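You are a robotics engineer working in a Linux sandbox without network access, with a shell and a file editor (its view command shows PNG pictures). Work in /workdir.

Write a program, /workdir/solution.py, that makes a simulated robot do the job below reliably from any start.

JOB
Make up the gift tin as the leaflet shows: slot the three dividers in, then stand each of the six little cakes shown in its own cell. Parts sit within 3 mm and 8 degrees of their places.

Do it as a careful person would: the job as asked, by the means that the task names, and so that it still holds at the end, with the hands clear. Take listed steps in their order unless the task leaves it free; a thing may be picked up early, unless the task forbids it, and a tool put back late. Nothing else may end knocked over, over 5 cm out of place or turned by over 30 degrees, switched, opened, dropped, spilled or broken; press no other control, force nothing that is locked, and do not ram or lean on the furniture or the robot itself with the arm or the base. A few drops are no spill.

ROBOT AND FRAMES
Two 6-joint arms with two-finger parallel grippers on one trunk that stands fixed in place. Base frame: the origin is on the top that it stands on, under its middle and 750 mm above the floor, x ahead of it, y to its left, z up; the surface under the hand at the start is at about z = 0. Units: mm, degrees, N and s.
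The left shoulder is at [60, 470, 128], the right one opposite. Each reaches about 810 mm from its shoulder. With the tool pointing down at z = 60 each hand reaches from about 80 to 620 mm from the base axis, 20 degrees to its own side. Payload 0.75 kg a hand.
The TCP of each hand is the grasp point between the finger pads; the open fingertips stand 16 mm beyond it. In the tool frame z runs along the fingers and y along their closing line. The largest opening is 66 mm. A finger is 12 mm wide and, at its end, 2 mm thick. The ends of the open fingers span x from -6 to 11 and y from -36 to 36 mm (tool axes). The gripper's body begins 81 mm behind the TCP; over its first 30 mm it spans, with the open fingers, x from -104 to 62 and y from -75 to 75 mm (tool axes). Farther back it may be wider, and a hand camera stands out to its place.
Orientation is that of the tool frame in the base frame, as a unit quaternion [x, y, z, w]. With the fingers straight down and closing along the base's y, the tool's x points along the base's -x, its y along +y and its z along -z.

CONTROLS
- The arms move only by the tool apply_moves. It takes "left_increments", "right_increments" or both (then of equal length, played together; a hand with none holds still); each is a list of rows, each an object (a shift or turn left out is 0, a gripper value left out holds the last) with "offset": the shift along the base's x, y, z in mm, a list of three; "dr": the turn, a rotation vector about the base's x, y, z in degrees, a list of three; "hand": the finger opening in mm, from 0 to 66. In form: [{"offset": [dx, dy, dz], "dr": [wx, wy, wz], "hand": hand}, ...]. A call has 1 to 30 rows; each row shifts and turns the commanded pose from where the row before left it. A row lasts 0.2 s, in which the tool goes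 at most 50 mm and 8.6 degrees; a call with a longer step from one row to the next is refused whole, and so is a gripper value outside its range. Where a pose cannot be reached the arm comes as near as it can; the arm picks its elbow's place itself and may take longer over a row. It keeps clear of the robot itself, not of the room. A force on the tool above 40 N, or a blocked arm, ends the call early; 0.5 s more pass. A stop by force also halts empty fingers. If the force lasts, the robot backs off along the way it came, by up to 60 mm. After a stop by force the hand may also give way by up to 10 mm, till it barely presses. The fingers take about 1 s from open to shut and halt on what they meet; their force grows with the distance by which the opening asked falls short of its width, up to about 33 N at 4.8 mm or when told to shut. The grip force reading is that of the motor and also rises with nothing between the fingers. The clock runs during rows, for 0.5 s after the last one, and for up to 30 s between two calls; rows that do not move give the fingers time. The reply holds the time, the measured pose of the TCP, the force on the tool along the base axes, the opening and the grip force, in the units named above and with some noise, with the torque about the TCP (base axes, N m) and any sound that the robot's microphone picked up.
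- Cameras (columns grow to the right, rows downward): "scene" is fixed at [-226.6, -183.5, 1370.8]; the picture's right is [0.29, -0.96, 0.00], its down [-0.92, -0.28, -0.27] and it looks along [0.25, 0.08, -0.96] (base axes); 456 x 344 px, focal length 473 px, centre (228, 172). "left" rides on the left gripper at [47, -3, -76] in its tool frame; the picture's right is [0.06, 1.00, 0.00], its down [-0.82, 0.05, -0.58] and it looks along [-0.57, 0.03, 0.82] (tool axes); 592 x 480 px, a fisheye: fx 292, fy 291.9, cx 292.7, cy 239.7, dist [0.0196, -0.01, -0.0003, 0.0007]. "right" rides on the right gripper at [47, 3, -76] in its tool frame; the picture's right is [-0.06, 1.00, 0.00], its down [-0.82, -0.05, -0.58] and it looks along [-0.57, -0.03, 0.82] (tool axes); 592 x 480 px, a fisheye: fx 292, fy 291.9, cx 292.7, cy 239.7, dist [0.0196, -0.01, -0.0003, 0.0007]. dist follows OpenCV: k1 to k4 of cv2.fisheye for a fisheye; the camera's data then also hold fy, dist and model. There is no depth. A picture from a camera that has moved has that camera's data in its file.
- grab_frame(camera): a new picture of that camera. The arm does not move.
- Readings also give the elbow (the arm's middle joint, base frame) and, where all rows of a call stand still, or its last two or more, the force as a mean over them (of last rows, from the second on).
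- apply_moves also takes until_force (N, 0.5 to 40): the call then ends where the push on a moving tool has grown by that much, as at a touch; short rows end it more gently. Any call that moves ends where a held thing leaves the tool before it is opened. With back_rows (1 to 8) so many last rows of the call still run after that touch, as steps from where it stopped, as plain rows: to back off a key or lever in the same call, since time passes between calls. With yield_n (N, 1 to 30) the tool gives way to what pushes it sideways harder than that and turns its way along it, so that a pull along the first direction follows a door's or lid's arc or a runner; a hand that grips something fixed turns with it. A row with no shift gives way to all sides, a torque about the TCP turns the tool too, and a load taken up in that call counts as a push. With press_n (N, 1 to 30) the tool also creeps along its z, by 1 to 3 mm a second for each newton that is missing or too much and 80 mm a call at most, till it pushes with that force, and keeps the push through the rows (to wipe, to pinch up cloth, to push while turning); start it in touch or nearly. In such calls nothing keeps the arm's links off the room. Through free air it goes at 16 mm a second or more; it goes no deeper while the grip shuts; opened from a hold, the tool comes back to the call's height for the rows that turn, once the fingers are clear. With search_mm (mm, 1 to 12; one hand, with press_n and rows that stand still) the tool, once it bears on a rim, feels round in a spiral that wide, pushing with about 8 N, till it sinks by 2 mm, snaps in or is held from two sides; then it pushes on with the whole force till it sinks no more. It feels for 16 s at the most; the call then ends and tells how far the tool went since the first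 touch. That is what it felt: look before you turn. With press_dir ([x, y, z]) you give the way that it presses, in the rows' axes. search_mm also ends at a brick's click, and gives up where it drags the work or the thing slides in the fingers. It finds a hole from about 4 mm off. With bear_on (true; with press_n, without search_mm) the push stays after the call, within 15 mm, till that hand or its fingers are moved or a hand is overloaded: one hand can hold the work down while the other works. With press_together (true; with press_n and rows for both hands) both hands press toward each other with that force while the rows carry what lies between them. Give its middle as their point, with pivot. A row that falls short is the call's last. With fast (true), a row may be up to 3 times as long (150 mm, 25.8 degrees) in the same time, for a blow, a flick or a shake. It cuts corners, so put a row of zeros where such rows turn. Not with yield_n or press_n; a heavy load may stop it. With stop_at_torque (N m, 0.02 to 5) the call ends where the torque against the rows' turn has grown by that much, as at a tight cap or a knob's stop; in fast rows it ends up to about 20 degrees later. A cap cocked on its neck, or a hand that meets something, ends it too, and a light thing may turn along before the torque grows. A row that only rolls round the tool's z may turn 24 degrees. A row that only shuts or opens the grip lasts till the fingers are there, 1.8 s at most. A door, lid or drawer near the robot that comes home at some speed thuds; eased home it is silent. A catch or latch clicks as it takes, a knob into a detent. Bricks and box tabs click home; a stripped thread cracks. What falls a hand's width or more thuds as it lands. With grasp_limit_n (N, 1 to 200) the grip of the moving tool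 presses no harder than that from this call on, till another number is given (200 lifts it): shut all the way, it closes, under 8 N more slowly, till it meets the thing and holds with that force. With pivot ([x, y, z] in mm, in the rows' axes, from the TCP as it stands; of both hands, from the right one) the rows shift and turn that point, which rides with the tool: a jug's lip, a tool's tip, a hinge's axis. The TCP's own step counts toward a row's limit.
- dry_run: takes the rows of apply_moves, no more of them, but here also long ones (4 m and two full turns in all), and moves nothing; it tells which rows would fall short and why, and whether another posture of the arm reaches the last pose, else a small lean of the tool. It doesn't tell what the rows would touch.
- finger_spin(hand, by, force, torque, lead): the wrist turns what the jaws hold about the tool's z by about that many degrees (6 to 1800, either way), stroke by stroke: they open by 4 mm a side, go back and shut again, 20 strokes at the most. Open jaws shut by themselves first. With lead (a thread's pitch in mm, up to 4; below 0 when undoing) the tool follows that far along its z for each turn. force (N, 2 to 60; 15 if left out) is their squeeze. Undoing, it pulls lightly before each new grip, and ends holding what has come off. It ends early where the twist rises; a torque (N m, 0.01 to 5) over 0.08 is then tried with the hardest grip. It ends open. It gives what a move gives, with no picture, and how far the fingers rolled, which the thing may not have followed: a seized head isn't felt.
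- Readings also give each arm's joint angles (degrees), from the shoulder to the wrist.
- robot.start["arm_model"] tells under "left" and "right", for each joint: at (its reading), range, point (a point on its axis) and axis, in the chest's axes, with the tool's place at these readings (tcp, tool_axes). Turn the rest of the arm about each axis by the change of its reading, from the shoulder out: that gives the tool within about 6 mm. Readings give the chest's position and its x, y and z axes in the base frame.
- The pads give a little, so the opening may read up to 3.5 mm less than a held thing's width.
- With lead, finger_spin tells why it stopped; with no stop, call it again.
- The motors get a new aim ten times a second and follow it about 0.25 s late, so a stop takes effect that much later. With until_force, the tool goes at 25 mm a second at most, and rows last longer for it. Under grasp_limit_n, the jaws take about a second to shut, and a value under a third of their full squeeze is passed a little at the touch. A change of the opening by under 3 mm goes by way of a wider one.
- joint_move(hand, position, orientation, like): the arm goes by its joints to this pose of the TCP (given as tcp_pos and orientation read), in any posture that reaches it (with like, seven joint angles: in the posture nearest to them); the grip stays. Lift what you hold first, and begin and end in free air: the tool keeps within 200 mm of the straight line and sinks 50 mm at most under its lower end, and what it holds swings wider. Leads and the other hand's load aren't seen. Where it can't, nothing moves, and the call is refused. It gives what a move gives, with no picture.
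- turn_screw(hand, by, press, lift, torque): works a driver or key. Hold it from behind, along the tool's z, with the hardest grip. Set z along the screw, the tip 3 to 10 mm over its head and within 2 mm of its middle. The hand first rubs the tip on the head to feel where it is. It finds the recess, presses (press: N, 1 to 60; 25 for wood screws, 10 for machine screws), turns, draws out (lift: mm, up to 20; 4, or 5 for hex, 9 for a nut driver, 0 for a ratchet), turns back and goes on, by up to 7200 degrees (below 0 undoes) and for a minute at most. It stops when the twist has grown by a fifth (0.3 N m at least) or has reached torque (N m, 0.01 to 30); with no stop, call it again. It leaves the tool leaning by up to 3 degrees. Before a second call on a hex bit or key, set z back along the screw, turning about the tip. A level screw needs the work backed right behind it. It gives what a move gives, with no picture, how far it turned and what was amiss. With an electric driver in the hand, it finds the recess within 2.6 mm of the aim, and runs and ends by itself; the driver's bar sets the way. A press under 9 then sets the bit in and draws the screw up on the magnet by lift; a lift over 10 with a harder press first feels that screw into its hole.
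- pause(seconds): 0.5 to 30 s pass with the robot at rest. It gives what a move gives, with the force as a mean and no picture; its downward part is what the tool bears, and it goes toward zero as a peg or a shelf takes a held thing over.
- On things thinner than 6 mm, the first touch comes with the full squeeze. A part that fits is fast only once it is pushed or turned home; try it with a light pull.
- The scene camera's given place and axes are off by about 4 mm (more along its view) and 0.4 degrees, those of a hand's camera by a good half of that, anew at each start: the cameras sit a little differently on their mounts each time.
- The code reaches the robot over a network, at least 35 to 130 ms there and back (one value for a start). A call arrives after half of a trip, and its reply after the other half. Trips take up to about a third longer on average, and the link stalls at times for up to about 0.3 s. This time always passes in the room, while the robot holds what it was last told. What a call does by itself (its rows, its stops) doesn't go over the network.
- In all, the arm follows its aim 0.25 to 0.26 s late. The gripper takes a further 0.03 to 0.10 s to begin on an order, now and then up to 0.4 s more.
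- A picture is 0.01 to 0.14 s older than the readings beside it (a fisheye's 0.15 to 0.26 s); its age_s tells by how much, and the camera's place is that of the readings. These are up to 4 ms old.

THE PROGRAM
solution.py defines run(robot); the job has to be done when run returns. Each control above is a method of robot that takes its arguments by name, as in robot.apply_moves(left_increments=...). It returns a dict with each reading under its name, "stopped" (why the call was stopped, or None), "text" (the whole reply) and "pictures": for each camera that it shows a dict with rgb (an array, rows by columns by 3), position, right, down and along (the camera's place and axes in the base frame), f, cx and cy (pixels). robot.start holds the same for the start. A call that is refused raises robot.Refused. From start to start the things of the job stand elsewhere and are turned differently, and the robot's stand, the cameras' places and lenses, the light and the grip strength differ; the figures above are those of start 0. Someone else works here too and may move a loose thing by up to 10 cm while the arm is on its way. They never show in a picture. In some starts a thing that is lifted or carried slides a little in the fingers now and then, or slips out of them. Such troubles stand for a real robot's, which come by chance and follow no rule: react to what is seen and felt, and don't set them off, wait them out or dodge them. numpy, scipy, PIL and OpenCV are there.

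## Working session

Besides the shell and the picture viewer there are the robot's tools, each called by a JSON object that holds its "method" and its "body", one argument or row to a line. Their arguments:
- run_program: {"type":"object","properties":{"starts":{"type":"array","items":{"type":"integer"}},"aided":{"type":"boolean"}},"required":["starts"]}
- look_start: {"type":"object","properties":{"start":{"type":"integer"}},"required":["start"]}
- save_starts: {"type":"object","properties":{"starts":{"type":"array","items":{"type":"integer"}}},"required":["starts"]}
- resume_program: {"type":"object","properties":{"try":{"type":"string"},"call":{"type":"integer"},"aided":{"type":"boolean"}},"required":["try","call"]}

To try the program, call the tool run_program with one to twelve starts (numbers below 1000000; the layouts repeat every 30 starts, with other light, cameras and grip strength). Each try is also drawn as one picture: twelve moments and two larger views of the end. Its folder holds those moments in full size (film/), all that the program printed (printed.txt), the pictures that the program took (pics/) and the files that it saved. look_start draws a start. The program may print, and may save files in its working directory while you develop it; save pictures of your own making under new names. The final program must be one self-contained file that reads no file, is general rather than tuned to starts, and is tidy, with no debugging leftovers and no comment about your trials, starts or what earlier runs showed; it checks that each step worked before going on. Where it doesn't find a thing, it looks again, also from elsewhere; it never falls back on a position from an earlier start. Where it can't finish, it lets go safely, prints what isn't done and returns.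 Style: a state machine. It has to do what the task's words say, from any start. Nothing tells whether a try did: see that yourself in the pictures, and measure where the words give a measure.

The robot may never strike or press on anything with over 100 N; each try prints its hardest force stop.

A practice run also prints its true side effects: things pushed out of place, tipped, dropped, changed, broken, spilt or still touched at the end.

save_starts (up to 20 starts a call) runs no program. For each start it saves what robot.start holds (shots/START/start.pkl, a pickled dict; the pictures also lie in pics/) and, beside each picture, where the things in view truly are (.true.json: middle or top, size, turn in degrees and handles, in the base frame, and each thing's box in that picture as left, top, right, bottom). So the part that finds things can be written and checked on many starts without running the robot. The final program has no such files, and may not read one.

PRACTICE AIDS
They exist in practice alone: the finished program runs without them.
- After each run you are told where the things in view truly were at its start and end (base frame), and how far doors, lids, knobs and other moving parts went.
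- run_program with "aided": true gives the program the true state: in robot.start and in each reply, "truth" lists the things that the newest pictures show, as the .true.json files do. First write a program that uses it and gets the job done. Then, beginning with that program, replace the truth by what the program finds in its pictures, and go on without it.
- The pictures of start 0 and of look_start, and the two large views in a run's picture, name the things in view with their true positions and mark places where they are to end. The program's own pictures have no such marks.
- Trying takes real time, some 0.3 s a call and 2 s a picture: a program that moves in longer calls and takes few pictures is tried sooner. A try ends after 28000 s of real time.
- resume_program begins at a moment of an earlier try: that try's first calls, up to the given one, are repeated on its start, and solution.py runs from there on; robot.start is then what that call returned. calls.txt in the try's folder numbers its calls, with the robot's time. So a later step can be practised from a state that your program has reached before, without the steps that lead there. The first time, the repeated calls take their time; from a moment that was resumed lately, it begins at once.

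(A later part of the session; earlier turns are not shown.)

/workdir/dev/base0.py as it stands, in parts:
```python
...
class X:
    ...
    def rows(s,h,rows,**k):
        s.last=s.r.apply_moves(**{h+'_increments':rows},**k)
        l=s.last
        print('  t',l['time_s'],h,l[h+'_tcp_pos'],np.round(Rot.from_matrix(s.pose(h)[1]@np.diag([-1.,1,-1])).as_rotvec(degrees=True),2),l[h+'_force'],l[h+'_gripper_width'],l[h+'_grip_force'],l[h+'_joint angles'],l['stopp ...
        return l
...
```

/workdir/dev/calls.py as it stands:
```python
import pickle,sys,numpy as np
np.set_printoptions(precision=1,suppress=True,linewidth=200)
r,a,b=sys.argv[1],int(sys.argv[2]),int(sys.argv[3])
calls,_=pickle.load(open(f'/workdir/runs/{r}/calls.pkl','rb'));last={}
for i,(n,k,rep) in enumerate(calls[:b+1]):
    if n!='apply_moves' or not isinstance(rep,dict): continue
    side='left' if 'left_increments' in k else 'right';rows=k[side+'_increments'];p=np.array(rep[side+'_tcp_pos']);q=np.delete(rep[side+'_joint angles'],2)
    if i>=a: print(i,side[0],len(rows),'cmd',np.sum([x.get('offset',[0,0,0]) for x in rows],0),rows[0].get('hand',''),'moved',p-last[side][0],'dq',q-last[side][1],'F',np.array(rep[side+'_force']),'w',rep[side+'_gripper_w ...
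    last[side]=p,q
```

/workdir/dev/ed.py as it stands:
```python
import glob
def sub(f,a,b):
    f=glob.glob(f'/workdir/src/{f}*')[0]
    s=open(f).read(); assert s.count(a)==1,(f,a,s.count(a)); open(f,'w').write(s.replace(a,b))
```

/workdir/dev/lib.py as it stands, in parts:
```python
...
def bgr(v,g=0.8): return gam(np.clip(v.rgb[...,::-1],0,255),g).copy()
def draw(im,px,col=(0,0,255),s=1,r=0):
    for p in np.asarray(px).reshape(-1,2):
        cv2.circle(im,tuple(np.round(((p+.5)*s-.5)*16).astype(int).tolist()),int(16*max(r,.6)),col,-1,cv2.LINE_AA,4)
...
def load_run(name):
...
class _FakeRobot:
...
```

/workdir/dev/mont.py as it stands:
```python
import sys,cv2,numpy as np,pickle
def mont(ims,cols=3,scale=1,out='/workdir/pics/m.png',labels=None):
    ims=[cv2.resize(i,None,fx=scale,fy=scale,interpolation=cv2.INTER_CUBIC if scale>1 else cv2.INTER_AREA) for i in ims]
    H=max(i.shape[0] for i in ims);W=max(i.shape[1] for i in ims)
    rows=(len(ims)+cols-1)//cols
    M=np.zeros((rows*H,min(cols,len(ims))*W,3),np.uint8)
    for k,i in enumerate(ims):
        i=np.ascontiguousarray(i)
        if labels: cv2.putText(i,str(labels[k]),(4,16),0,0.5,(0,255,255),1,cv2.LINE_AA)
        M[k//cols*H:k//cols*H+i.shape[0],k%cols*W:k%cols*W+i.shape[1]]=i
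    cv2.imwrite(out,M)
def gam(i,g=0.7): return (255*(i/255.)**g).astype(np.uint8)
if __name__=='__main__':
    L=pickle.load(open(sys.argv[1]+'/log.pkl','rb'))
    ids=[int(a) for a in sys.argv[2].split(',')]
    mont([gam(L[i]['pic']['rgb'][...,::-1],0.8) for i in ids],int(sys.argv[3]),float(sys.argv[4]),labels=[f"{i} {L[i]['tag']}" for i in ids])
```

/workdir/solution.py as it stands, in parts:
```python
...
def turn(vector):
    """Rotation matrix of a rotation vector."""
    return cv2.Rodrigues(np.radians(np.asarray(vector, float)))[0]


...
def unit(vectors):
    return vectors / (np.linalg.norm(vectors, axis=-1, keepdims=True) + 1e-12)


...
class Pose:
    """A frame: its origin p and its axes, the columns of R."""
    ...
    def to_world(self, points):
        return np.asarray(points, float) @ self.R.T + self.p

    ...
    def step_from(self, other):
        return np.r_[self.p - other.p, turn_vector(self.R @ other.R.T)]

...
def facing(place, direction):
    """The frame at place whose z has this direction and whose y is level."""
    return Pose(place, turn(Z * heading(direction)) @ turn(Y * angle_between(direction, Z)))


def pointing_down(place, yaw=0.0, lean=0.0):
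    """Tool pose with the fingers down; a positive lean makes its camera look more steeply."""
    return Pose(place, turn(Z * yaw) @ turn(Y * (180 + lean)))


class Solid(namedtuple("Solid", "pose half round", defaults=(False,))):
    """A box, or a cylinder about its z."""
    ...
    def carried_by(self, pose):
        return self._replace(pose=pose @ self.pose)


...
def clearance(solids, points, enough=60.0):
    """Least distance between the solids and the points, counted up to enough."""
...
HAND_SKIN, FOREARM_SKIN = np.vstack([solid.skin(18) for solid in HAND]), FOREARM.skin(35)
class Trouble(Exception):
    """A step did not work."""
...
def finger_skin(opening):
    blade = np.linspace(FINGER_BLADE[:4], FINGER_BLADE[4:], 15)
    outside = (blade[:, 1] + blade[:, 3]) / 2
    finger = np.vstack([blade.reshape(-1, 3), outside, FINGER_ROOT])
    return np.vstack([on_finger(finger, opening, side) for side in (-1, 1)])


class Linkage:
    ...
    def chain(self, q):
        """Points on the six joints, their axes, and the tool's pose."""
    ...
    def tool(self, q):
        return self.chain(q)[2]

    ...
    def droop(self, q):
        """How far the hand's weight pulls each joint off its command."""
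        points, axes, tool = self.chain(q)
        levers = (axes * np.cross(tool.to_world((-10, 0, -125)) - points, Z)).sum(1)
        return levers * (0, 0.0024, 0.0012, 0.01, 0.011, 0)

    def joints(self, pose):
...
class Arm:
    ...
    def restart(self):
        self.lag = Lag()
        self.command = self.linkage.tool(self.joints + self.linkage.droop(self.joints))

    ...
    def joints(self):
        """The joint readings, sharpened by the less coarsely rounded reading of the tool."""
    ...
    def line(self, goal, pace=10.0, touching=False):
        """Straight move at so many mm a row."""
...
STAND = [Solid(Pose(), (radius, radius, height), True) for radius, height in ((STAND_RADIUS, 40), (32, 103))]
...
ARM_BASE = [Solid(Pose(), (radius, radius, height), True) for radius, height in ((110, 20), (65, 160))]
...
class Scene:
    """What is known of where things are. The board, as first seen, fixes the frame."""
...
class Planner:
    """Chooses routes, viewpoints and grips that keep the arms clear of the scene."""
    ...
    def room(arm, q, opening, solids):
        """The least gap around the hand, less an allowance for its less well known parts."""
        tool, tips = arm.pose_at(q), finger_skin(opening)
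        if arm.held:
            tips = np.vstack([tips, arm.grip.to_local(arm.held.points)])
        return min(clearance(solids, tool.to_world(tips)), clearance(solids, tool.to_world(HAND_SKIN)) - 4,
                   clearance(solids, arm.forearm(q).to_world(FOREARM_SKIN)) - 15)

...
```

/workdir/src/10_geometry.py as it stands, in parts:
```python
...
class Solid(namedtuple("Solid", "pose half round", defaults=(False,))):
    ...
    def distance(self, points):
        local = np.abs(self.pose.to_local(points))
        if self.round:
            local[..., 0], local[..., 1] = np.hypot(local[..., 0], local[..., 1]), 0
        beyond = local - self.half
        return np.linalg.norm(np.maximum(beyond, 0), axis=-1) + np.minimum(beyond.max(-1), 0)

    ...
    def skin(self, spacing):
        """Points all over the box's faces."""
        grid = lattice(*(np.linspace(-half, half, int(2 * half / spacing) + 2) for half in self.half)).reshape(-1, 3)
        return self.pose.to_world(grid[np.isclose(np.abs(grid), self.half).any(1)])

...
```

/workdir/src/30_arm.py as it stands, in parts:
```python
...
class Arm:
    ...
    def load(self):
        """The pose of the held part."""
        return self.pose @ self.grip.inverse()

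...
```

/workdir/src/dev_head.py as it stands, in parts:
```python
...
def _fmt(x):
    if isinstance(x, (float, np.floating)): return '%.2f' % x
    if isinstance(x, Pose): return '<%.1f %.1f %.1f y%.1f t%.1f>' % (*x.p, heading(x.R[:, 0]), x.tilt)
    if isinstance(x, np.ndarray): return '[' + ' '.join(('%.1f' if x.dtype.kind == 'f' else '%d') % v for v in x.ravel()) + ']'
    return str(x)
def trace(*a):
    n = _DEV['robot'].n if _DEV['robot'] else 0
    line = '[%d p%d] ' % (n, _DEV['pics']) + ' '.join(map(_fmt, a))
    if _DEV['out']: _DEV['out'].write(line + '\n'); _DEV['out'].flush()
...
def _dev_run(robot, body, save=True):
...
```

```bash
cd /workdir && grep -E " look " runs/024_start14/trace.txt | tail -12 | cut -c1-150; python dev/calls.py 024_start14 167 195 | cut -c1-170; python - <<'E'
exec(open('/workdir/dev/lib.py').read())
calls,V=load_run('024_start14')
for i in (168,169,170,177,186,187,188,189,190,191,192): 
    if calls[i][0]=='apply_moves': print(i,np.delete(calls[i][2]['right_joint angles'],2),calls[i][2]['right_tcp_pos'])
mont([bgr(V[k]) for k in (53,54,59,60,62,63)],3,labels=[53,54,59,60,62,63])
E
```

```text
[163 p52] look r [-0.0 0.1 -0.0 0.3 0.5 0.0 0.0 -0.1 0.1] [39 81] [40 92]
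[166 p53] look r [-0.1 0.3 -0.0 0.1 -0.0 -0.0 -0.0 0.0 -0.1] [23 61] [37 72]
[178 p54] look r [-0.0 0.1 -0.0 -2.7 -0.9 -0.6 -0.2 0.1 -0.1] [14 23] [57 78]
[183 p55] look r [0.0 0.0 0.0 -0.1 -0.2 0.0 -0.3 0.0 0.1] [47 0] [47 0]
[185 p56] look r [-0.5 0.1 -0.2 -1.4 -0.5 0.6 0.1 -0.1 -0.1] [52 74] [68 83]
[196 p57] look r [-0.1 0.4 0.1 -1.0 -0.2 0.2 -0.0 0.1 -0.0] [52 53] [71 53]
[198 p58] look r [0.3 0.2 0.0 -0.1 -0.0 -0.2 -0.0 -0.0 0.1] [17 51] [35 65]
[210 p59] look r [-0.1 -0.0 0.0 -0.1 -0.0 0.2 -0.0 -0.1 -0.1] [14 68] [77 122]
[219 p60] look r [0.0 0.0 0.0 -0.2 0.0 -0.1 -0.0 0.0 0.0] [11 0] [56 23]
[224 p61] look r [0.0 0.0 0.0 1.0 0.7 0.2 0.0 -0.1 0.0] [43 0] [43 0]
[226 p62] look r [0.1 -0.4 -0.1 -0.1 0.2 0.1 -0.1 -0.0 0.0] [51 107] [51 122]
[238 p63] look r [0.0 0.0 -0.0 -1.2 -0.6 -1.0 -0.2 0.1 0.1] [10 0] [19 0]
167 r 2 cmd [0 0 0] 48.0 moved [1.  2.3 1.3] dq [-0.1  0.2 -0.4  0.  -0.1 -0.1] F [1.6 2.3 0.1] w 48.1 0.1
168 r 30 cmd [-226.8   98.7  135.1]  moved [-225.7  102.4  130.3] dq [ 47.1  12.5 -38.   -7.8  18.1 159.8] F [0.  4.5 0.2] w 48.1 0.1
169 r 27 cmd [ 165.5 -133.7 -195.8]  moved [ 164.9 -136.9 -183.8] dq [ 20.5 -10.6  69.2 -66.2 -21.1  66.6] F [-2.1  1.2  3.7] w 48.1 0.0
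170 r 5 cmd [ 10.1   5.  -16. ]  moved [ 0.2 -0.1 -0.4] dq [ 0.   0.2  0.  -0.1 -0.1  0.2] F [-1.1  0.   3.4] w 48.1 0.2
171 r 5 cmd [ 5.   0.4 -9.1]  moved [ 0.   0.  -0.1] dq [0. 0. 0. 0. 0. 0.] F [-0.2  0.5  4.2] w 48.1 0.0
172 r 5 cmd [ 2.9 -0.5 -6.5]  moved [ 0.7 -1.1 -0.6] dq [0.  0.  0.2 0.  0.  0. ] F [-2.1  2.5  0.8] w 48.1 0.2
173 r 5 cmd [ 1.8 -0.5 -5. ]  moved [ 1.4 -3.7  1. ] dq [ 0.8 -0.2  0.   1.4  1.3 -0.9] F [0.9 2.1 0.3] w 48.1 0.1
174 r 6 cmd [ 3.9 -2.5 -9. ]  moved [ 1.9 -5.4  1.6] dq [ 1.4  0.1  0.   1.9  2.  -1.6] F [-1.9  0.2  0. ] w 48.1 0.0
175 r 6 cmd [ 0.   0.4 -5.6]  moved [ 1.2 -5.4 -0.4] dq [ 0.8 -1.2  0.7  1.2  0.4 -1.5] F [-2.3 -0.2  3.3] w 48.1 0.0
176 r 6 cmd [-0.2  0.  -7.8]  moved [ 1.4 -4.8  0. ] dq [ 1.5 -0.1  0.5  1.1  1.1 -0.9] F [-2.3 -0.6  4. ] w 48.1 0.0
177 r 7 cmd [-2.   2.1 -5.2]  moved [-1.9  2.6 -1.5] dq [-0.9  0.  -0.2 -0.4 -1.3 -0.7] F [-1.1 -1.2  3.7] w 48.1 0.0
179 r 2 cmd [0 0 0] 52.1 moved [ 0.   0.3 -0.8] dq [-0.1  0.3  0.  -0.3 -0.2  0.6] F [-0.3 -1.6  2.5] w 52.1 0.0
180 r 9 cmd [-27.4   7.4  52.3]  moved [-26.4   7.8  53.1] dq [11.9 -2.3 -5.9  2.5 16.7 -1.6] F [-0.8  2.4  2.7] w 52.1 0.0
181 r 2 cmd [0 0 0] 66.0 moved [ 0.4 -0.3 -0.8] dq [0.  0.1 0.1 0.2 0.  0. ] F [-2.1  0.9 -1. ] w 65.9 0.0
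182 r 22 cmd [127.6  49.8  -4.1]  moved [125.7  46.3  -9.2] dq [-70.8   9.7 -29.7  35.2 -14.1 -13.7] F [ 0.5  1.  -1.7] w 65.9 0.1
184 r 9 cmd [-137.9   11.7   -0.4]  moved [-138.5   12.6    1.6] dq [29.9 -3.6  2.7  2.3  0.7 -0.9] F [ 0.1 -3.6 -0.2] w 65.9 0.1
186 r 2 cmd [0 0 0] 48.0 moved [0.8 0.8 0.1] dq [-0.2  0.2 -0.2  0.   0.  -0.1] F [-1.   1.7  0.6] w 48.1 0.0
187 r 11 cmd [  20.8 -132.3  -62.7]  moved [  8.  -82.7 -42.2] dq [ 21.9  -5.5  21.3 -15.1  -0.6   7.4] F [-2.3  4.8 -0.8] w 48.1 0.0
188 r 12 cmd [ 11.4 -53.8 -29. ]  moved [ 0.  -0.2 -0.2] dq [ 0.1 -0.1  0.   0.  -0.1 -0.3] F [-2.4  1.8  1.7] w 48.1 0.0
189 r 12 cmd [   0.6 -105.8   -6.6]  moved [ 0.  -0.1 -0.1] dq [ 0.   0.   0.1  0.   0.  -0.2] F [-3.1  0.3  0.9] w 48.1 0.1
190 r 13 cmd [ 57.5 -99.9  33.6]  moved [0. 0. 0.] dq [0. 0. 0. 0. 0. 0.] F [-1.6  0.9  1.3] w 48.1 0.0
191 r 15 cmd [-130.7  140.5  -35.5]  moved [-69.1 115.9 -37.9] dq [-11.1  12.9  -3.4 -28.9 -41.2   2.3] F [-1.4  1.8  1.5] w 49.1 0.1
192 r 2 cmd [0 0 0] 53.1 moved [-0.6  1.1  1.1] dq [ 0.  -0.1  0.  -0.8 -0.1  0.8] F [-3.1  2.5 -2.5] w 56.5 0.0
193 r 11 cmd [ -7.  -14.2  46. ]  moved [ -5.3 -16.1  44.9] dq [  3.6 -11.5  -0.7  18.2   8.3 -18. ] F [ 1.4 -2.3  2.9] w 53.1 0.0
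194 r 2 cmd [0 0 0] 66.0 moved [-0.4 -0.5 -0.5] dq [ 0.   0.   0.   0.6  0.  -0.3] F [ 1.6 -4.3 -0.2] w 65.9 0.1
195 r 14 cmd [100.9 -27.5  41.6]  moved [100.2 -25.3  44.6] dq [-34.7  -1.6 -16.2  44.2  30.7 -20.9] F [-0.1  0.5  1.6] w 65.9 0.1
168 [112.6  -4.6  93.7   0.   80.3  78. ] [-82.8, -126.9, 240.1]
169 [133.1 -15.2 162.9 -66.2  59.2 144.6] [82.1, -263.8, 56.3]
170 [133.1 -15.  162.9 -66.3  59.1 144.8] [82.3, -263.9, 55.9]
177 [136.7 -16.4 164.1 -61.1  62.6 139.2] [87.0, -281.7, 55.9]
186 [107.4 -12.  131.1 -21.2  65.7 123.5] [49.0, -214.2, 99.9]
187 [129.3 -17.5 152.4 -36.3  65.1 130.9] [57.0, -296.9, 57.7]
188 [129.4 -17.6 152.4 -36.3  65.  130.6] [57.0, -297.1, 57.5]
189 [129.4 -17.6 152.5 -36.3  65.  130.4] [57.0, -297.2, 57.4]
190 [129.4 -17.6 152.5 -36.3  65.  130.4] [57.0, -297.2, 57.4]
191 [118.3  -4.7 149.1 -65.2  23.8 132.7] [-12.1, -181.3, 19.5]
192 [118.3  -4.8 149.1 -66.   23.7 133.5] [-12.7, -180.2, 20.6]
```

View /workdir/pics/m.png

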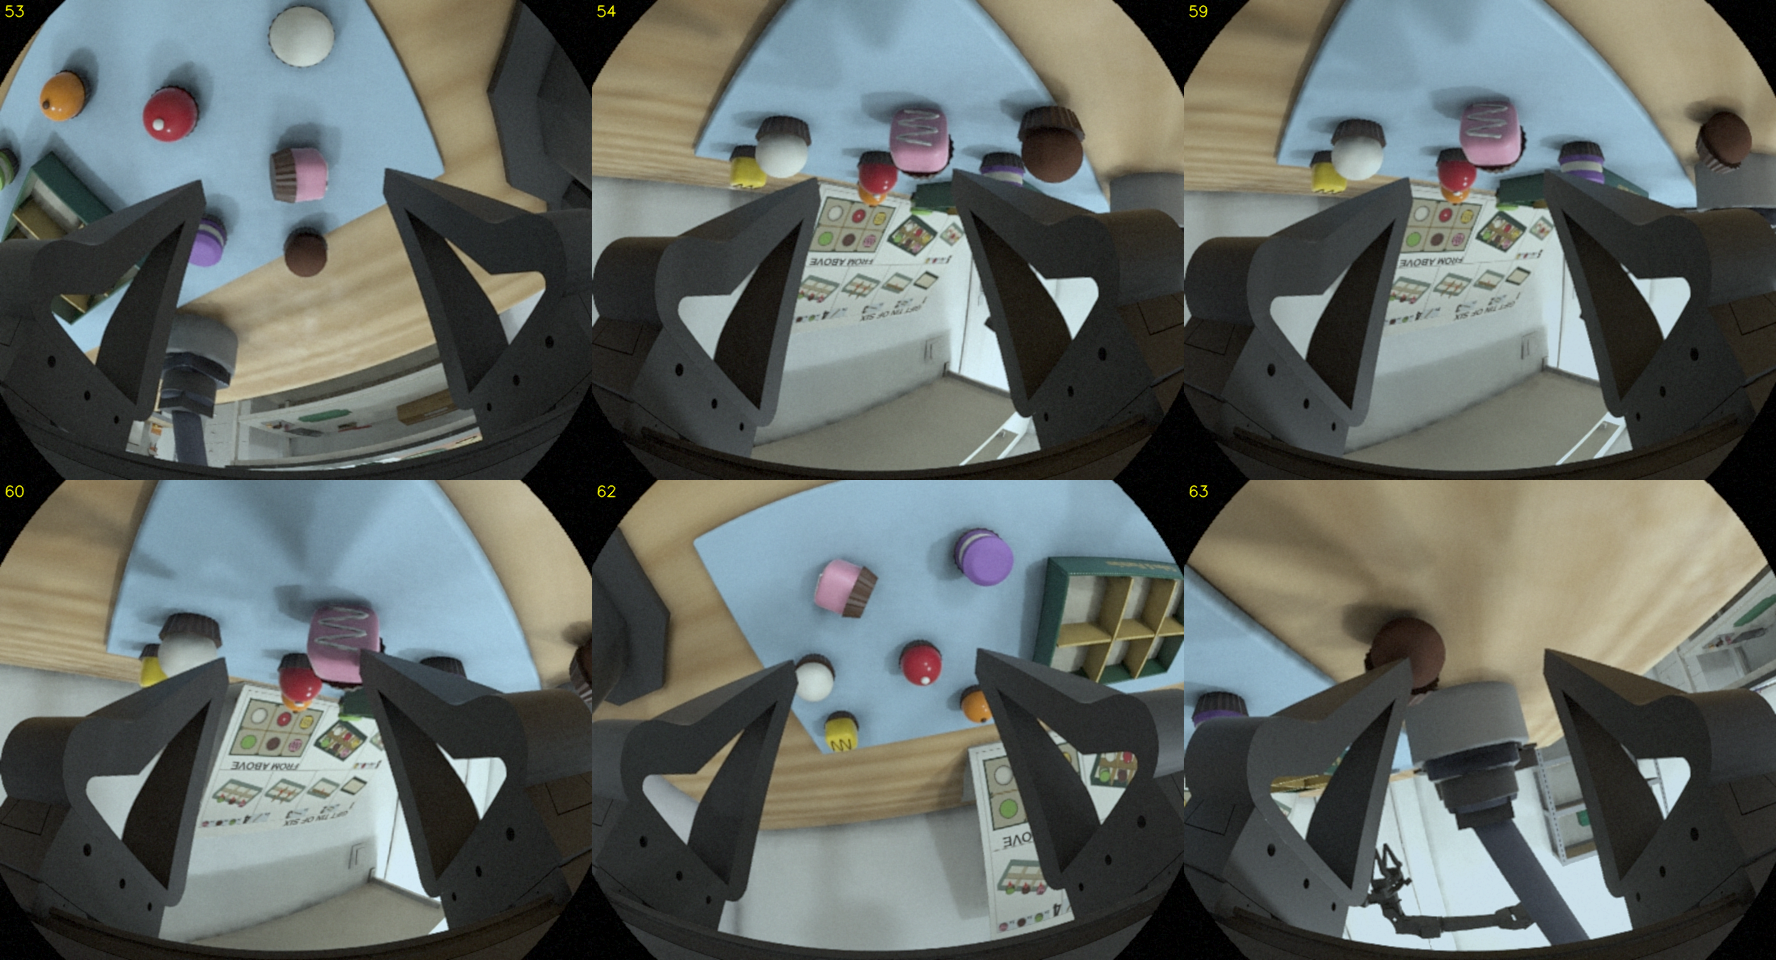

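```bash
cd /workdir && python - <<'E'
import pickle,glob,collections,re,numpy as np
calls,_=pickle.load(open('runs/024_start14/calls.pkl','rb'))
for i in (168,169,170,177,180,187,188,190):
    print(i,calls[i][2]['stopped'],[l[:420] for l in calls[i][2]['text'].split('\n') if not l.startswith(('left_','right_','time_s','chest')) and l.strip()])
print([k for k in calls[187][2] if not k.startswith(('left_','right_'))])
C=collections.Counter()
for f in glob.glob('runs/02[24]*/calls.pkl')+glob.glob('runs/016*/calls.pkl'):
    calls,_=pickle.load(open(f,'rb'))
    for c in calls[1:]:
        if c[0]=='apply_moves' and isinstance(c[2],dict):
            C['all']+=1
            for l in c[2]['text'].split('\n'):
                if not l.startswith(('left_','right_','time_s','chest')) and l.strip(): C[re.sub(r'[-\d.]+(, [\d]+)*|left|right','#',l)[:200]]+=1
for k,v in C.most_common(12): print(v,k)
E
```

```text
168 None ["right joints allow a turn about the tool's z of: [90.0, -250.0]"]
169 None ["right hand out of reach, approached as far as the arm can: row 24 (row 24: the arm would meet the robot's body; short by 5.0 mm and 0.0 degrees)", "right joints allow a turn about the tool's z of: [0.0, -40.0]"]
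170 None ["right hand out of reach, approached as far as the arm can: row 1 (row 1: the arm would meet the robot's body; short by 14.0 mm and 1.0 degrees)", "right joints allow a turn about the tool's z of: [0.0, -40.0]"]
177 None ["right hand out of reach, approached as far as the arm can: row 4 (row 4: the arm would meet the robot's body; short by 5.0 mm and 1.0 degrees)", "right joints allow a turn about the tool's z of: [0.0, -10.0]"]
180 None ["right joints allow a turn about the tool's z of: [30.0, -100.0]"]
187 None ["right hand out of reach, approached as far as the arm can: row 5 (row 5: the arm would meet the robot's body; short by 17.0 mm and 7.0 degrees)", "right joints allow a turn about the tool's z of: [40.0, 0.0]"]
188 None ["right hand out of reach, approached as far as the arm can: row 1 (row 1: the arm would meet the robot's body; short by 5.0 mm and 3.0 degrees)", "right joints allow a turn about the tool's z of: [40.0, 0.0]"]
190 None ["right hand out of reach, approached as far as the arm can: row 1 (row 1: the arm would meet the robot's body; short by 25.0 mm and 5.0 degrees)", "right joints allow a turn about the tool's z of: [40.0, 0.0]"]
['stopped', 'text', 'time_s', 'right hand out of reach, approached as far as the arm can', "right joints allow a turn about the tool's z of", 'chest position', 'chest axes', 'truth', 'pictures']
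4317 all
4309 # joints allow a turn about the tool's z of: [#, #]
42 stops so far: #, the hardest at # N
40 # hand out of reach, approached as far as the arm can: row # (row #: the arm would meet the robot's body; short by # mm and # degrees)
8 # joints allow a turn about the tool's z of: [##]
5 stopped in row # (# hand): the held thing # the tool; the commanded pose is now the measured one
4 # hand out of reach, approached as far as the arm can: row # (row #: joint # at its end (# is at the shoulder); short by # mm and # degrees)
1 stopped in row # (# hand): the force on the tool passed its limit at # N (the readings are from after the stop); the commanded pose is now the measured one
1 # hand out of reach, approached as far as the arm can: row # (row #: the arm can't take that pose from this posture; short by # mm and # degrees)
```

```bash
cd /workdir && python - <<'E'
import pickle,glob,collections,re,numpy as np
for f in sorted(glob.glob('runs/02[24]*/calls.pkl')+glob.glob('runs/01[2-6]*/calls.pkl')):
    calls,_=pickle.load(open(f,'rb'));last=-9
    for i,c in enumerate(calls):
        if c[0]=='apply_moves' and isinstance(c[2],dict):
            for k,v in c[2].items():
                if 'out of reach' in k:
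                    if i-last>2 or 'body' not in v: print(f[5:16],i,k[:5],v[:80],np.delete(c[2][k.split()[0]+'_joint angles'],2))
                    last=i
E
cat > src/exp4.py <<'E'
import re
def _exp(robot):
    scene=Scene(robot);rng=np.random.default_rng(int(robot.start['left_tcp_pos'][1]));out=[]
    for a in scene.arms: a.line(a.home,40)
    for n in range(500):
        arm=scene.arms[n%2];q0=arm.joints;cmd=arm.command
        while 1:
            q=np.array([q0[0]+rng.uniform(-20,20),rng.uniform(-45,25),rng.uniform(110,172),rng.uniform(-110,110),rng.uniform(15,120),rng.uniform(-165,165)])
            t=arm.linkage.tool(q)
            if 20<t.p[2]<260 and t.tilt>115 and 60<math.dist(t.p[:2],arm.linkage.shoulder[:2])<260 and t.p[0]>80: break
        path=np.linspace(q0,q,29)[1:];rows=[]
        for p in path:
            t=arm.linkage.tool(p);s=t.step_from(cmd);cmd=t;rows.append({'offset':s[:3].tolist(),'dr':s[3:].tolist()})
        r=robot._r.dry_run(**{arm.side+'_increments':rows})
        out.append((arm.side,path,r['text']))
        if n<4: trace(r)
    _pickle.dump(out,open('dry.pkl','wb'))
def run(robot): _dev_run(robot,_exp,False)
E
cat src/[1-9]*.py src/dev_head.py src/exp4.py > solution.py
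```

```text
024_start14 155 right row 1 (row 1: the arm would meet the robot's body; short by 12.0 mm and 1.0 degr [ 84.3  11.4 121.6  36.8  33.8 104.8]
024_start14 169 right row 24 (row 24: the arm would meet the robot's body; short by 5.0 mm and 0.0 deg [133.1 -15.2 162.9 -66.2  59.2 144.6]
024_start14 187 right row 5 (row 5: the arm would meet the robot's body; short by 17.0 mm and 7.0 degr [129.3 -17.5 152.4 -36.3  65.1 130.9]
024_start14 201 right row 4 (row 4: the arm would meet the robot's body; short by 6.0 mm and 0.0 degre [132.5 -15.8 163.1 -66.5  59.2 145.2]
024_start14 228 right row 6 (row 6: the arm would meet the robot's body; short by 18.0 mm and 6.0 degr [124.  -15.1 148.1 -26.2  68.7 125.5]
024_start14 233 right row 6 (row 6: joint 6 at its end (1 is at the shoulder); short by 5.0 mm and 2.0 [ 105.2   -9.   153.6 -143.2    6.6  175.5]
024_start14 234 right row 1 (row 1: the arm can't take that pose from this posture; short by 15.0 mm a [ 105.3   -8.9  153.6 -132.4    5.8  165. ]
024_start14 235 right row 1 (row 1: joint 6 at its end (1 is at the shoulder); short by 18.0 mm and 7. [ 106.    -8.9  153.5 -140.1    6.1  171.1]
024_start14 236 right row 1 (row 1: joint 6 at its end (1 is at the shoulder); short by 8.0 mm and 8.0 [ 105.8   -9.   153.5 -142.6    5.5  169.7]
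024_start14 237 right row 1 (row 1: joint 6 at its end (1 is at the shoulder); short by 9.0 mm and 2.0 [ 105.9   -9.4  153.5 -142.6    5.1  170.1]
024_start3/ 359 right row 6 (row 6: the arm would meet the robot's body; short by 5.0 mm and 0.0 degre [ 80.4  17.2 110.4  32.5  57.4  68.1]
```

{"method": "run_program", "body": {
  "starts": [0],
  "aided": true
}}

```text
start 0: the program ran to its end; ended at 53 s after 502 calls; force stops 0; side effects: none; picture: runs/025_start0/film.png
truly, at the start (base frame, mm): long divider middle [190.0, 120.0, 21.0], turned -180.0 degrees; short divider middle [190.0, 170.0, 21.0], turned -180.0 degrees; short divider middle [190.0, 220.0, 21.0], turned -180.0 degrees; pink fondant cake middle [91.0, -248.0, 24.0], turned 2.0 degrees; chocolate truffle middle [35.0, -137.0, 18.0], turned 28.0 degrees; green macaron middle [262.0, -256.0, 23.0], turned 81.0 degrees; lemon fondant cake middle [262.0, -322.0, 24.0], turned 90.0 degrees; raspberry dome middle [194.0, -193.0, 24.0], turned 165.0 degrees; coconut ball middle [188.0, -253.0, 25.0], turned -17.0 degrees; gift tin leaflet middle [451.0, -47.0, 133.0], turned -95.0 degrees; gift tin middle [190.0, -45.0, 22.0], turned -90.0 degrees; blue pastry board middle [190.0, -45.0, 9.0], turned -90.0 degrees; apricot dome middle [262.0, -190.0, 24.0], turned 72.0 degrees; purple macaron middle [118.0, -190.0, 23.0], turned 90.0 degrees
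truly, at the end (base frame, mm): long divider middle [190.0, 120.0, 21.0], turned -180.0 degrees; short divider middle [190.0, 170.0, 21.0], turned -180.0 degrees; short divider middle [190.0, 220.0, 21.0], turned -180.0 degrees; pink fondant cake middle [91.0, -248.0, 24.0], turned 2.0 degrees; chocolate truffle middle [35.0, -137.0, 18.0], turned 28.0 degrees; green macaron middle [262.0, -256.0, 23.0], turned 81.0 degrees; lemon fondant cake middle [262.0, -322.0, 24.0], turned 90.0 degrees; raspberry dome middle [194.0, -193.0, 24.0], turned 165.0 degrees; coconut ball middle [188.0, -253.0, 25.0], turned -17.0 degrees; apricot dome middle [262.0, -190.0, 24.0], turned 72.0 degrees; purple macaron middle [118.0, -190.0, 23.0], turned 90.0 degrees; gift tin leaflet middle [451.0, -47.0, 133.0], turned -95.0 degrees; gift tin middle [190.0, -45.0, 22.0], turned -90.0 degrees; blue pastry board middle [190.0, -45.0, 9.0], turned -90.0 degrees
```

```bash
cd /workdir && cut -c1-700 runs/025_start0/trace.txt
```

```text
[2 p0] {'stopped': None, 'text': 'every row is in reach', 'every row is in reach': '', 'truth': [{'name': 'long divider', 'centre': [190.0, 120.0, 21.0], 'size': [176.0, 2.0, 26.0], 'yaw': -180.0, 'tilt': 0, 'foot_top_z': [8.0, 34.0]}, {'name': 'short divider', 'centre': [190.0, 170.0, 21.0], 'size': [117.0, 2.0, 26.0], 'yaw': -180.0, 'tilt': 0, 'foot_top_z': [8.0, 34.0]}, {'name': 'short divider', 'centre': [190.0, 220.0, 21.0], 'size': [117.0, 2.0, 26.0], 'yaw': -180.0, 'tilt': 0, 'foot_top_z': [8.0, 34.0]}, {'name': 'pink fondant cake', 'centre': [91.0, -248.0, 24.0], 'size': [34.0, 34.0, 31.0], 'yaw': 2.0, 'tilt': 0, 'foot_top_z': [8.0, 39.0]}, {'name': 'chocolate truffle', 'centre': [35
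[2 p0] {'stopped': None, 'text': 'every row is in reach', 'every row is in reach': '', 'truth': [{'name': 'long divider', 'centre': [190.0, 120.0, 21.0], 'size': [176.0, 2.0, 26.0], 'yaw': -180.0, 'tilt': 0, 'foot_top_z': [8.0, 34.0]}, {'name': 'short divider', 'centre': [190.0, 170.0, 21.0], 'size': [117.0, 2.0, 26.0], 'yaw': -180.0, 'tilt': 0, 'foot_top_z': [8.0, 34.0]}, {'name': 'short divider', 'centre': [190.0, 220.0, 21.0], 'size': [117.0, 2.0, 26.0], 'yaw': -180.0, 'tilt': 0, 'foot_top_z': [8.0, 34.0]}, {'name': 'pink fondant cake', 'centre': [91.0, -248.0, 24.0], 'size': [34.0, 34.0, 31.0], 'yaw': 2.0, 'tilt': 0, 'foot_top_z': [8.0, 39.0]}, {'name': 'chocolate truffle', 'centre': [35
[2 p0] {'stopped': None, 'text': 'every row is in reach', 'every row is in reach': '', 'truth': [{'name': 'long divider', 'centre': [190.0, 120.0, 21.0], 'size': [176.0, 2.0, 26.0], 'yaw': -180.0, 'tilt': 0, 'foot_top_z': [8.0, 34.0]}, {'name': 'short divider', 'centre': [190.0, 170.0, 21.0], 'size': [117.0, 2.0, 26.0], 'yaw': -180.0, 'tilt': 0, 'foot_top_z': [8.0, 34.0]}, {'name': 'short divider', 'centre': [190.0, 220.0, 21.0], 'size': [117.0, 2.0, 26.0], 'yaw': -180.0, 'tilt': 0, 'foot_top_z': [8.0, 34.0]}, {'name': 'pink fondant cake', 'centre': [91.0, -248.0, 24.0], 'size': [34.0, 34.0, 31.0], 'yaw': 2.0, 'tilt': 0, 'foot_top_z': [8.0, 39.0]}, {'name': 'chocolate truffle', 'centre': [35
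[2 p0] {'stopped': None, 'text': "right hand would fall short: row 25, 26, 27, 28 (row 25: the arm would meet the robot's body; short by 5.0 mm and 6.0 degrees; no clear posture reaches the last pose from here; it does with the tool turned by [7.0, 13.0, 0.0] degrees about the base axes)", 'right hand would fall short': "row 25, 26, 27, 28 (row 25: the arm would meet the robot's body; short by 5.0 mm and 6.0 degrees; no clear posture reaches the last pose from here; it does with the tool turned by [7.0, 13.0, 0.0] degrees about the base axes)", 'truth': [{'name': 'long divider', 'centre': [190.0, 120.0, 21.0], 'size': [176.0, 2.0, 26.0], 'yaw': -180.0, 'tilt': 0, 'foot_top_z': [8.0, 34.0]}, 
[2 p0] real 97.21 cpu 4.86
```

```bash
cd /workdir && cat > src/exp4.py <<'E'
import re
def _exp(robot):
    scene=Scene(robot);rng=np.random.default_rng(int(robot.start['left_tcp_pos'][1]));out=[]
    for a in scene.arms: a.line(a.home,40)
    arm=scene.arms[1]
    for n in range(450):
        q0=arm.joints;cmd=arm.command
        while 1:
            a=rng.uniform(-150,10);d=turn(Z*a)[:,0];z=rng.uniform(20,160);yaw=rng.uniform(0,360);lean=rng.uniform(-50,30)
            far=pointing_down(d*40+unit(d-Y)*170+Z*z,yaw,lean);near=pointing_down(d*40+Z*z,yaw,lean)
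            qs=[arm.linkage.joints(Pose(p,far.R)) for p in np.linspace(far.p,near.p,23)]
            pre=list(np.linspace(q0,qs[0],9)[1:-1])
            if min(map(arm.linkage.margin,qs))>0 and np.abs(np.diff(qs,axis=0)).max()<20 and min(Planner.room(arm,q,66,STAND) for q in pre+qs[:1])>40: break
        path=np.array(pre+qs);rows=[]
        for p in path:
            t=arm.linkage.tool(p);s=t.step_from(cmd);cmd=t;rows.append({'offset':s[:3].tolist(),'dr':s[3:].tolist()})
        try: r=robot._r.dry_run(**{arm.side+'_increments':rows})
        except robot.Refused: continue
        out.append((arm.side,path,r['text']))
    _pickle.dump(out,open('dry.pkl','wb'))
    # what is the command after a shortfall
    def show(tag):
        q=arm.joints;trace(tag,arm.reading,arm.command,arm.linkage.joints(arm.command)-arm.linkage.droop(q)-q,arm.lag.state[:6])
    def tour():
        for p in ((150,-250,200),(300,-300,150),(250,-450,250),(150,-250,200)):
            arm.line(pointing_down(p,90),30);show('tour')
    tour()
    try: arm.line(pointing_down((-20,-60,200),90),10)
    except Trouble as e: trace('T',e)
    show('short');arm.readings.update(robot.pause(seconds=2));show('pause');tour();tour()
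def run(robot): _dev_run(robot,_exp)
E
python - <<'E'
import sys; sys.path.insert(0,'dev')
from ed import sub
sub('30','''        if reply["stopped"]:
            self.restart()
            raise Trouble(f"the {self.side} arm stopped: {reply['stopped']}")
''','''        if reply["stopped"] or "out of reach" in reply["text"]:
            self.restart()
            raise Trouble(f"the {self.side} arm stopped: {reply['stopped'] or 'it can go no farther'}")
''')
E
cat src/[1-9]*.py src/dev_head.py src/exp4.py > solution.py
cat > dev/t_dry.py <<'E'
exec(open('/workdir/dev/lib.py').read())
import re
sc=Scene(_FakeRobot())
def cases(f):
    for side,path,text in pickle.load(open(f,'rb')):
        m=re.search(r"\(row (\d+): ([^;]*); short by ([\d.]+) mm and ([\d.]+)",text)
        yield sc.arms[side=='right'],path,(m and int(m[1])-1),m and m[2],m and float(m[3])
if __name__=='__main__':
  bad=[];good=[]
  for arm,path,k,why,short in cases('/workdir/runs/025_start0/dry.pkl'):
    def feats(q):
        P,_,t=arm.linkage.chain(q);H=t.to_world(np.vstack([HAND_SKIN,finger_skin(66)]))
        up=Solid(facing(P[1],P[2]-P[1])@Pose(Z*132),(1,1,132),True)
        base=[s.carried_by(Pose(arm.linkage.shoulder*(1,1,0))) for s in ARM_BASE]
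        return clearance([up],H,300),clearance(base[1:],H,300),clearance(base[:1],H,300)
    if k is None: good+=[feats(path[-1])]
    elif 'body' in why: bad.append(feats(path[k-1]));good.append(feats(path[k-2]))
    else: print(why,_fmt(path[k]))
  bad,good=np.array(bad),np.array(good);print(len(bad),len(good))
  im=np.full((800,1600,3),255,np.uint8)
  for A,c in((good,(0,160,0)),(bad,(0,0,255))):
    draw(im,A[:,[0,1]]*5+(0,200),c,r=3);draw(im,A[:,[2,1]]*5+(1000,200),c,r=3)
  for v in range(0,1600,100): cv2.line(im,(v,0),(v,800),(200,200,200));cv2.line(im,(0,v),(1600,v),(200,200,200))
  cv2.imwrite('/workdir/pics/m.png',im)
E
python dev/t_dry.py
```

```text
123 500
```

{"method": "run_program", "body": {
  "starts": [0],
  "aided": true
}}

```text
start 0: the program ran to its end; ended at 96 s after 466 calls; force stops 0; side effects: none; picture: runs/026_start0/film.png
truly, at the start (base frame, mm): long divider middle [190.0, 120.0, 21.0], turned -180.0 degrees; short divider middle [190.0, 170.0, 21.0], turned -180.0 degrees; short divider middle [190.0, 220.0, 21.0], turned -180.0 degrees; pink fondant cake middle [91.0, -248.0, 24.0], turned 2.0 degrees; chocolate truffle middle [35.0, -137.0, 18.0], turned 28.0 degrees; green macaron middle [262.0, -256.0, 23.0], turned 81.0 degrees; lemon fondant cake middle [262.0, -322.0, 24.0], turned 90.0 degrees; raspberry dome middle [194.0, -193.0, 24.0], turned 165.0 degrees; coconut ball middle [188.0, -253.0, 25.0], turned -17.0 degrees; gift tin leaflet middle [451.0, -47.0, 133.0], turned -95.0 degrees; gift tin middle [190.0, -45.0, 22.0], turned -90.0 degrees; blue pastry board middle [190.0, -45.0, 9.0], turned -90.0 degrees; apricot dome middle [262.0, -190.0, 24.0], turned 72.0 degrees; purple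 macaron middle [118.0, -190.0, 23.0], turned 90.0 degrees
truly, at the end (base frame, mm): long divider middle [190.0, 120.0, 21.0], turned -180.0 degrees; short divider middle [190.0, 170.0, 21.0], turned -180.0 degrees; short divider middle [190.0, 220.0, 21.0], turned -180.0 degrees; pink fondant cake middle [91.0, -248.0, 24.0], turned 2.0 degrees; chocolate truffle middle [35.0, -137.0, 18.0], turned 28.0 degrees; green macaron middle [262.0, -256.0, 23.0], turned 81.0 degrees; lemon fondant cake middle [262.0, -322.0, 24.0], turned 90.0 degrees; raspberry dome middle [194.0, -193.0, 24.0], turned 165.0 degrees; coconut ball middle [188.0, -253.0, 25.0], turned -17.0 degrees; purple macaron middle [118.0, -190.0, 23.0], turned 90.0 degrees; apricot dome middle [262.0, -190.0, 24.0], turned 72.0 degrees; gift tin middle [190.0, -45.0, 22.0], turned -90.0 degrees; blue pastry board middle [190.0, -45.0, 9.0], turned -90.0 degrees; gift tin leaflet middle [451.0, -47.0, 133.0], turned -95.0 degrees
```

```bash
cd /workdir && cut -c1-260 runs/026_start0/trace.txt
```

```text
[3 p0] tour <152.7 -251.4 198.3 y-90.6 t179.4> <151.5 -249.9 203.9 y-90.3 t179.2> [0.3 -0.3 -0.0 0.1 -0.0 -0.0] [0.3 -0.3 -0.0 -0.0 -0.0 -0.0]
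[4 p0] tour <300.4 -299.6 150.2 y-89.9 t179.8> <300.6 -297.8 156.9 y-89.7 t178.6> [0.1 -0.4 0.2 0.1 -0.2 -0.1] [0.1 -0.4 0.2 0.1 -0.1 -0.1]
[5 p0] tour <247.5 -447.9 249.7 y-89.7 t179.5> <249.1 -448.9 253.9 y-89.7 t178.8> [-0.5 0.4 -0.4 0.1 0.1 -0.5] [-0.4 0.2 -0.3 -0.0 0.0 -0.3]
[6 p0] tour <152.2 -249.0 199.0 y-90.2 t179.7> <152.4 -248.4 205.1 y-90.1 t178.9> [-0.1 -0.3 -0.1 0.1 0.1 -0.2] [-0.1 -0.3 -0.1 0.1 0.1 -0.2]
[7 p0] short <-19.4 -61.4 201.9 y-89.8 t179.7> <-19.4 -60.0 211.9 y-89.9 t178.2> [0.0 -0.1 -0.0 -0.1 -0.3 0.1] [-0.0 -0.0 -0.1 -0.0 -0.3 0.1]
[8 p0] pause <-19.4 -61.2 202.2 y-89.8 t179.8> <-19.4 -60.0 211.9 y-89.9 t178.2> [0.0 -0.1 0.0 -0.1 -0.3 0.1] [-0.0 -0.0 -0.1 -0.0 -0.3 0.1]
[9 p0] tour <150.5 -249.7 200.5 y-90.1 t179.4> <150.8 -248.0 205.0 y-90.1 t178.6> [-0.2 0.2 -0.2 0.3 0.1 -0.3] [-0.1 0.2 -0.2 0.2 0.1 -0.2]
[10 p0] tour <300.3 -300.8 149.1 y-90.3 t179.5> <301.7 -298.4 155.3 y-90.0 t178.9> [0.3 -0.1 -0.1 -0.1 -0.2 0.1] [0.2 -0.0 -0.1 -0.0 -0.1 -0.1]
[11 p0] tour <250.4 -450.0 249.2 y-89.6 t179.5> <250.6 -449.1 254.1 y-89.7 t178.9> [-0.1 0.2 -0.4 0.2 0.4 0.0] [-0.0 0.1 -0.3 0.2 0.3 0.1]
[12 p0] tour <151.0 -250.0 200.4 y-90.0 t179.5> <149.9 -248.3 205.8 y-90.1 t178.9> [0.3 -0.3 0.1 0.1 -0.2 0.4] [0.3 -0.3 0.0 0.1 -0.2 0.3]
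[13 p0] tour <149.9 -250.5 201.7 y-90.2 t179.4> <148.9 -248.3 205.4 y-90.0 t178.5> [0.2 0.3 -0.1 0.2 0.0 0.1] [0.3 -0.0 -0.0 0.1 -0.1 0.2]
[14 p0] tour <300.6 -297.0 149.3 y-89.9 t179.8> <300.5 -297.1 155.6 y-90.0 t178.7> [-0.2 -0.6 0.5 0.2 -0.2 -0.2] [-0.1 -0.5 0.4 0.1 -0.1 -0.0]
[15 p0] tour <248.3 -449.5 250.6 y-90.2 t179.7> <248.2 -449.8 253.1 y-90.1 t178.9> [-0.4 0.0 0.2 0.2 -0.0 -0.5] [-0.3 -0.1 0.2 0.2 -0.1 -0.3]
[16 p0] tour <151.2 -249.0 197.8 y-90.1 t179.6> <150.7 -249.7 203.6 y-90.0 t178.9> [-0.0 -0.6 0.2 0.0 0.1 -0.2] [-0.0 -0.6 0.2 0.1 0.1 -0.2]
[16 p0] real 195.49 cpu 10.13
```

View /workdir/pics/m.png

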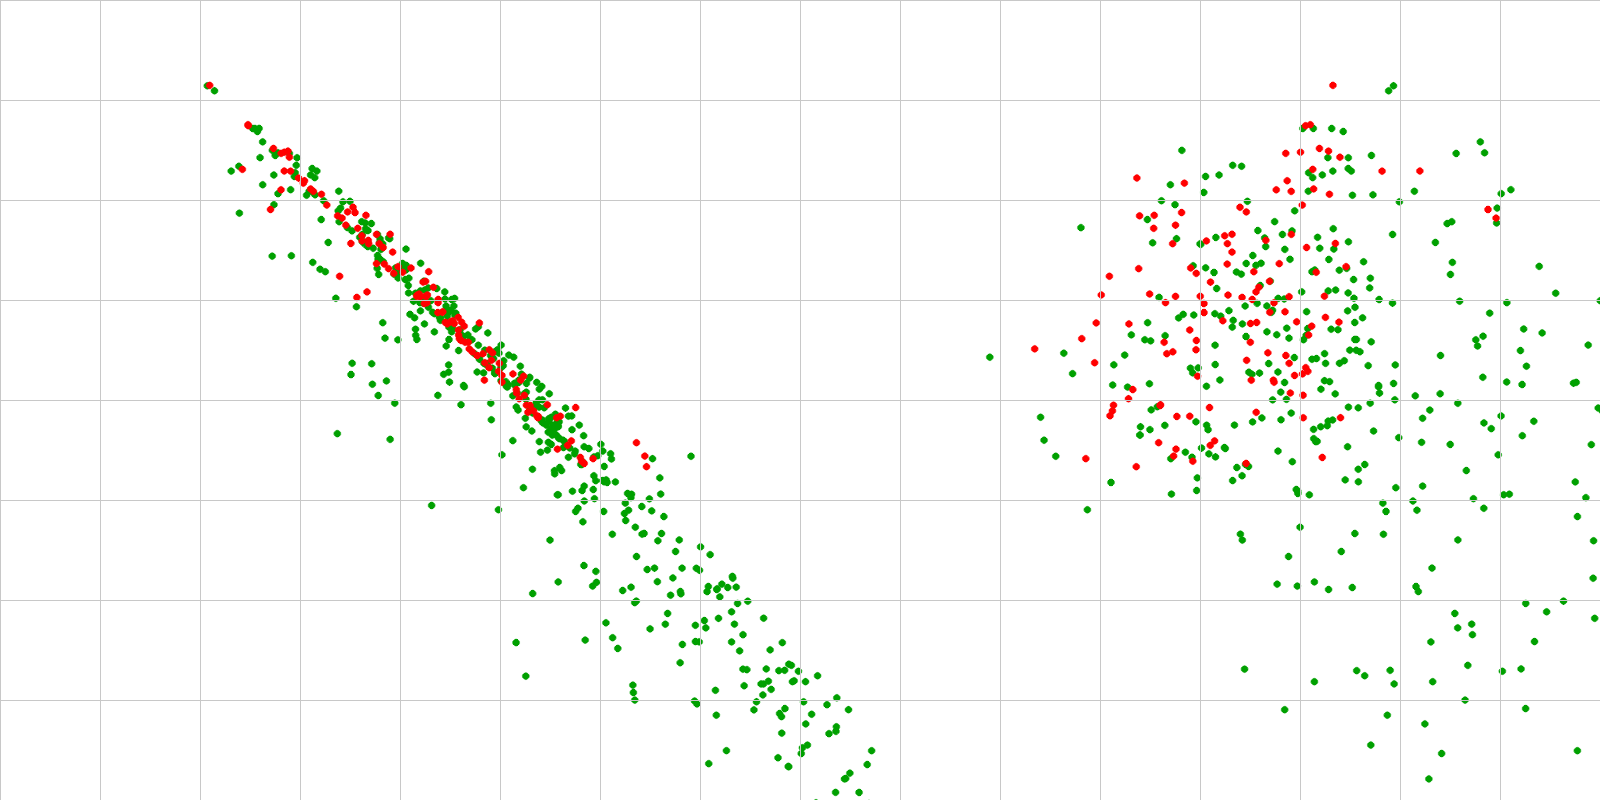

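```bash
cd /workdir && cat > dev/a.py <<'E'
__name__='x'
exec(open('/workdir/dev/t_dry.py').read())
from scipy.optimize import least_squares
def boundary(f):
    B=[];G=[]
    for arm,path,k,why,short in cases(f):
        if k is None: G.append((arm,path[-1]));continue
        if 'body' not in why or k<3: continue
        d=math.dist(arm.linkage.tool(path[k]).p,arm.linkage.tool(path[k-1]).p);q=path[k]+(path[k-1]-path[k])*min(short/d,2)
        B.append((arm,q))
    return B,G
B,G=boundary('runs/026_start0/dry.pkl');print(len(B),len(G))
B2,G2=boundary('runs/025_start0/dry.pkl')
im=np.full((800,1800,3),255,np.uint8)
for j,zz in enumerate((0,-50,-100)):
    for A,c in((G,(0,160,0)),(B,(0,0,255))):
        P=np.array([a.linkage.tool(q).to_world((0,0,zz)) for a,q in A]);draw(im,np.c_[np.hypot(P[:,0],P[:,1])*2.5+600*j,800-P[:,2]*2.5],c,r=3)
for v in range(0,1800,100): cv2.line(im,(v,0),(v,800),(200,200,200));cv2.line(im,(0,v),(1800,v),(200,200,200))
cv2.imwrite('/workdir/pics/m.png',im)
T=[a.linkage.tool(q) for a,q in B]
def res(x):
    sk=Solid(Pose(),(1,1,1)).skin(.3)*(x[1],x[2],x[4])+(x[0],0,x[3])
    return [Solid(Pose(),(x[5],x[5],x[6]),True).distance(t.to_world(sk)).min()-x[7] for t in T]
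r=least_squares(res,[-20,83,75,-100,30,50,130,10],loss='soft_l1',f_scale=2);print(r.x,np.percentile(r.fun,[1,10,25,75,90,99]))
E
python dev/a.py
```

```text
407 43
[ -15.95  102.42   93.72  -46.91  120.79 -875.84  207.39 1244.65] [-5.05 -3.68 -1.95  2.03  3.28  5.15]
```

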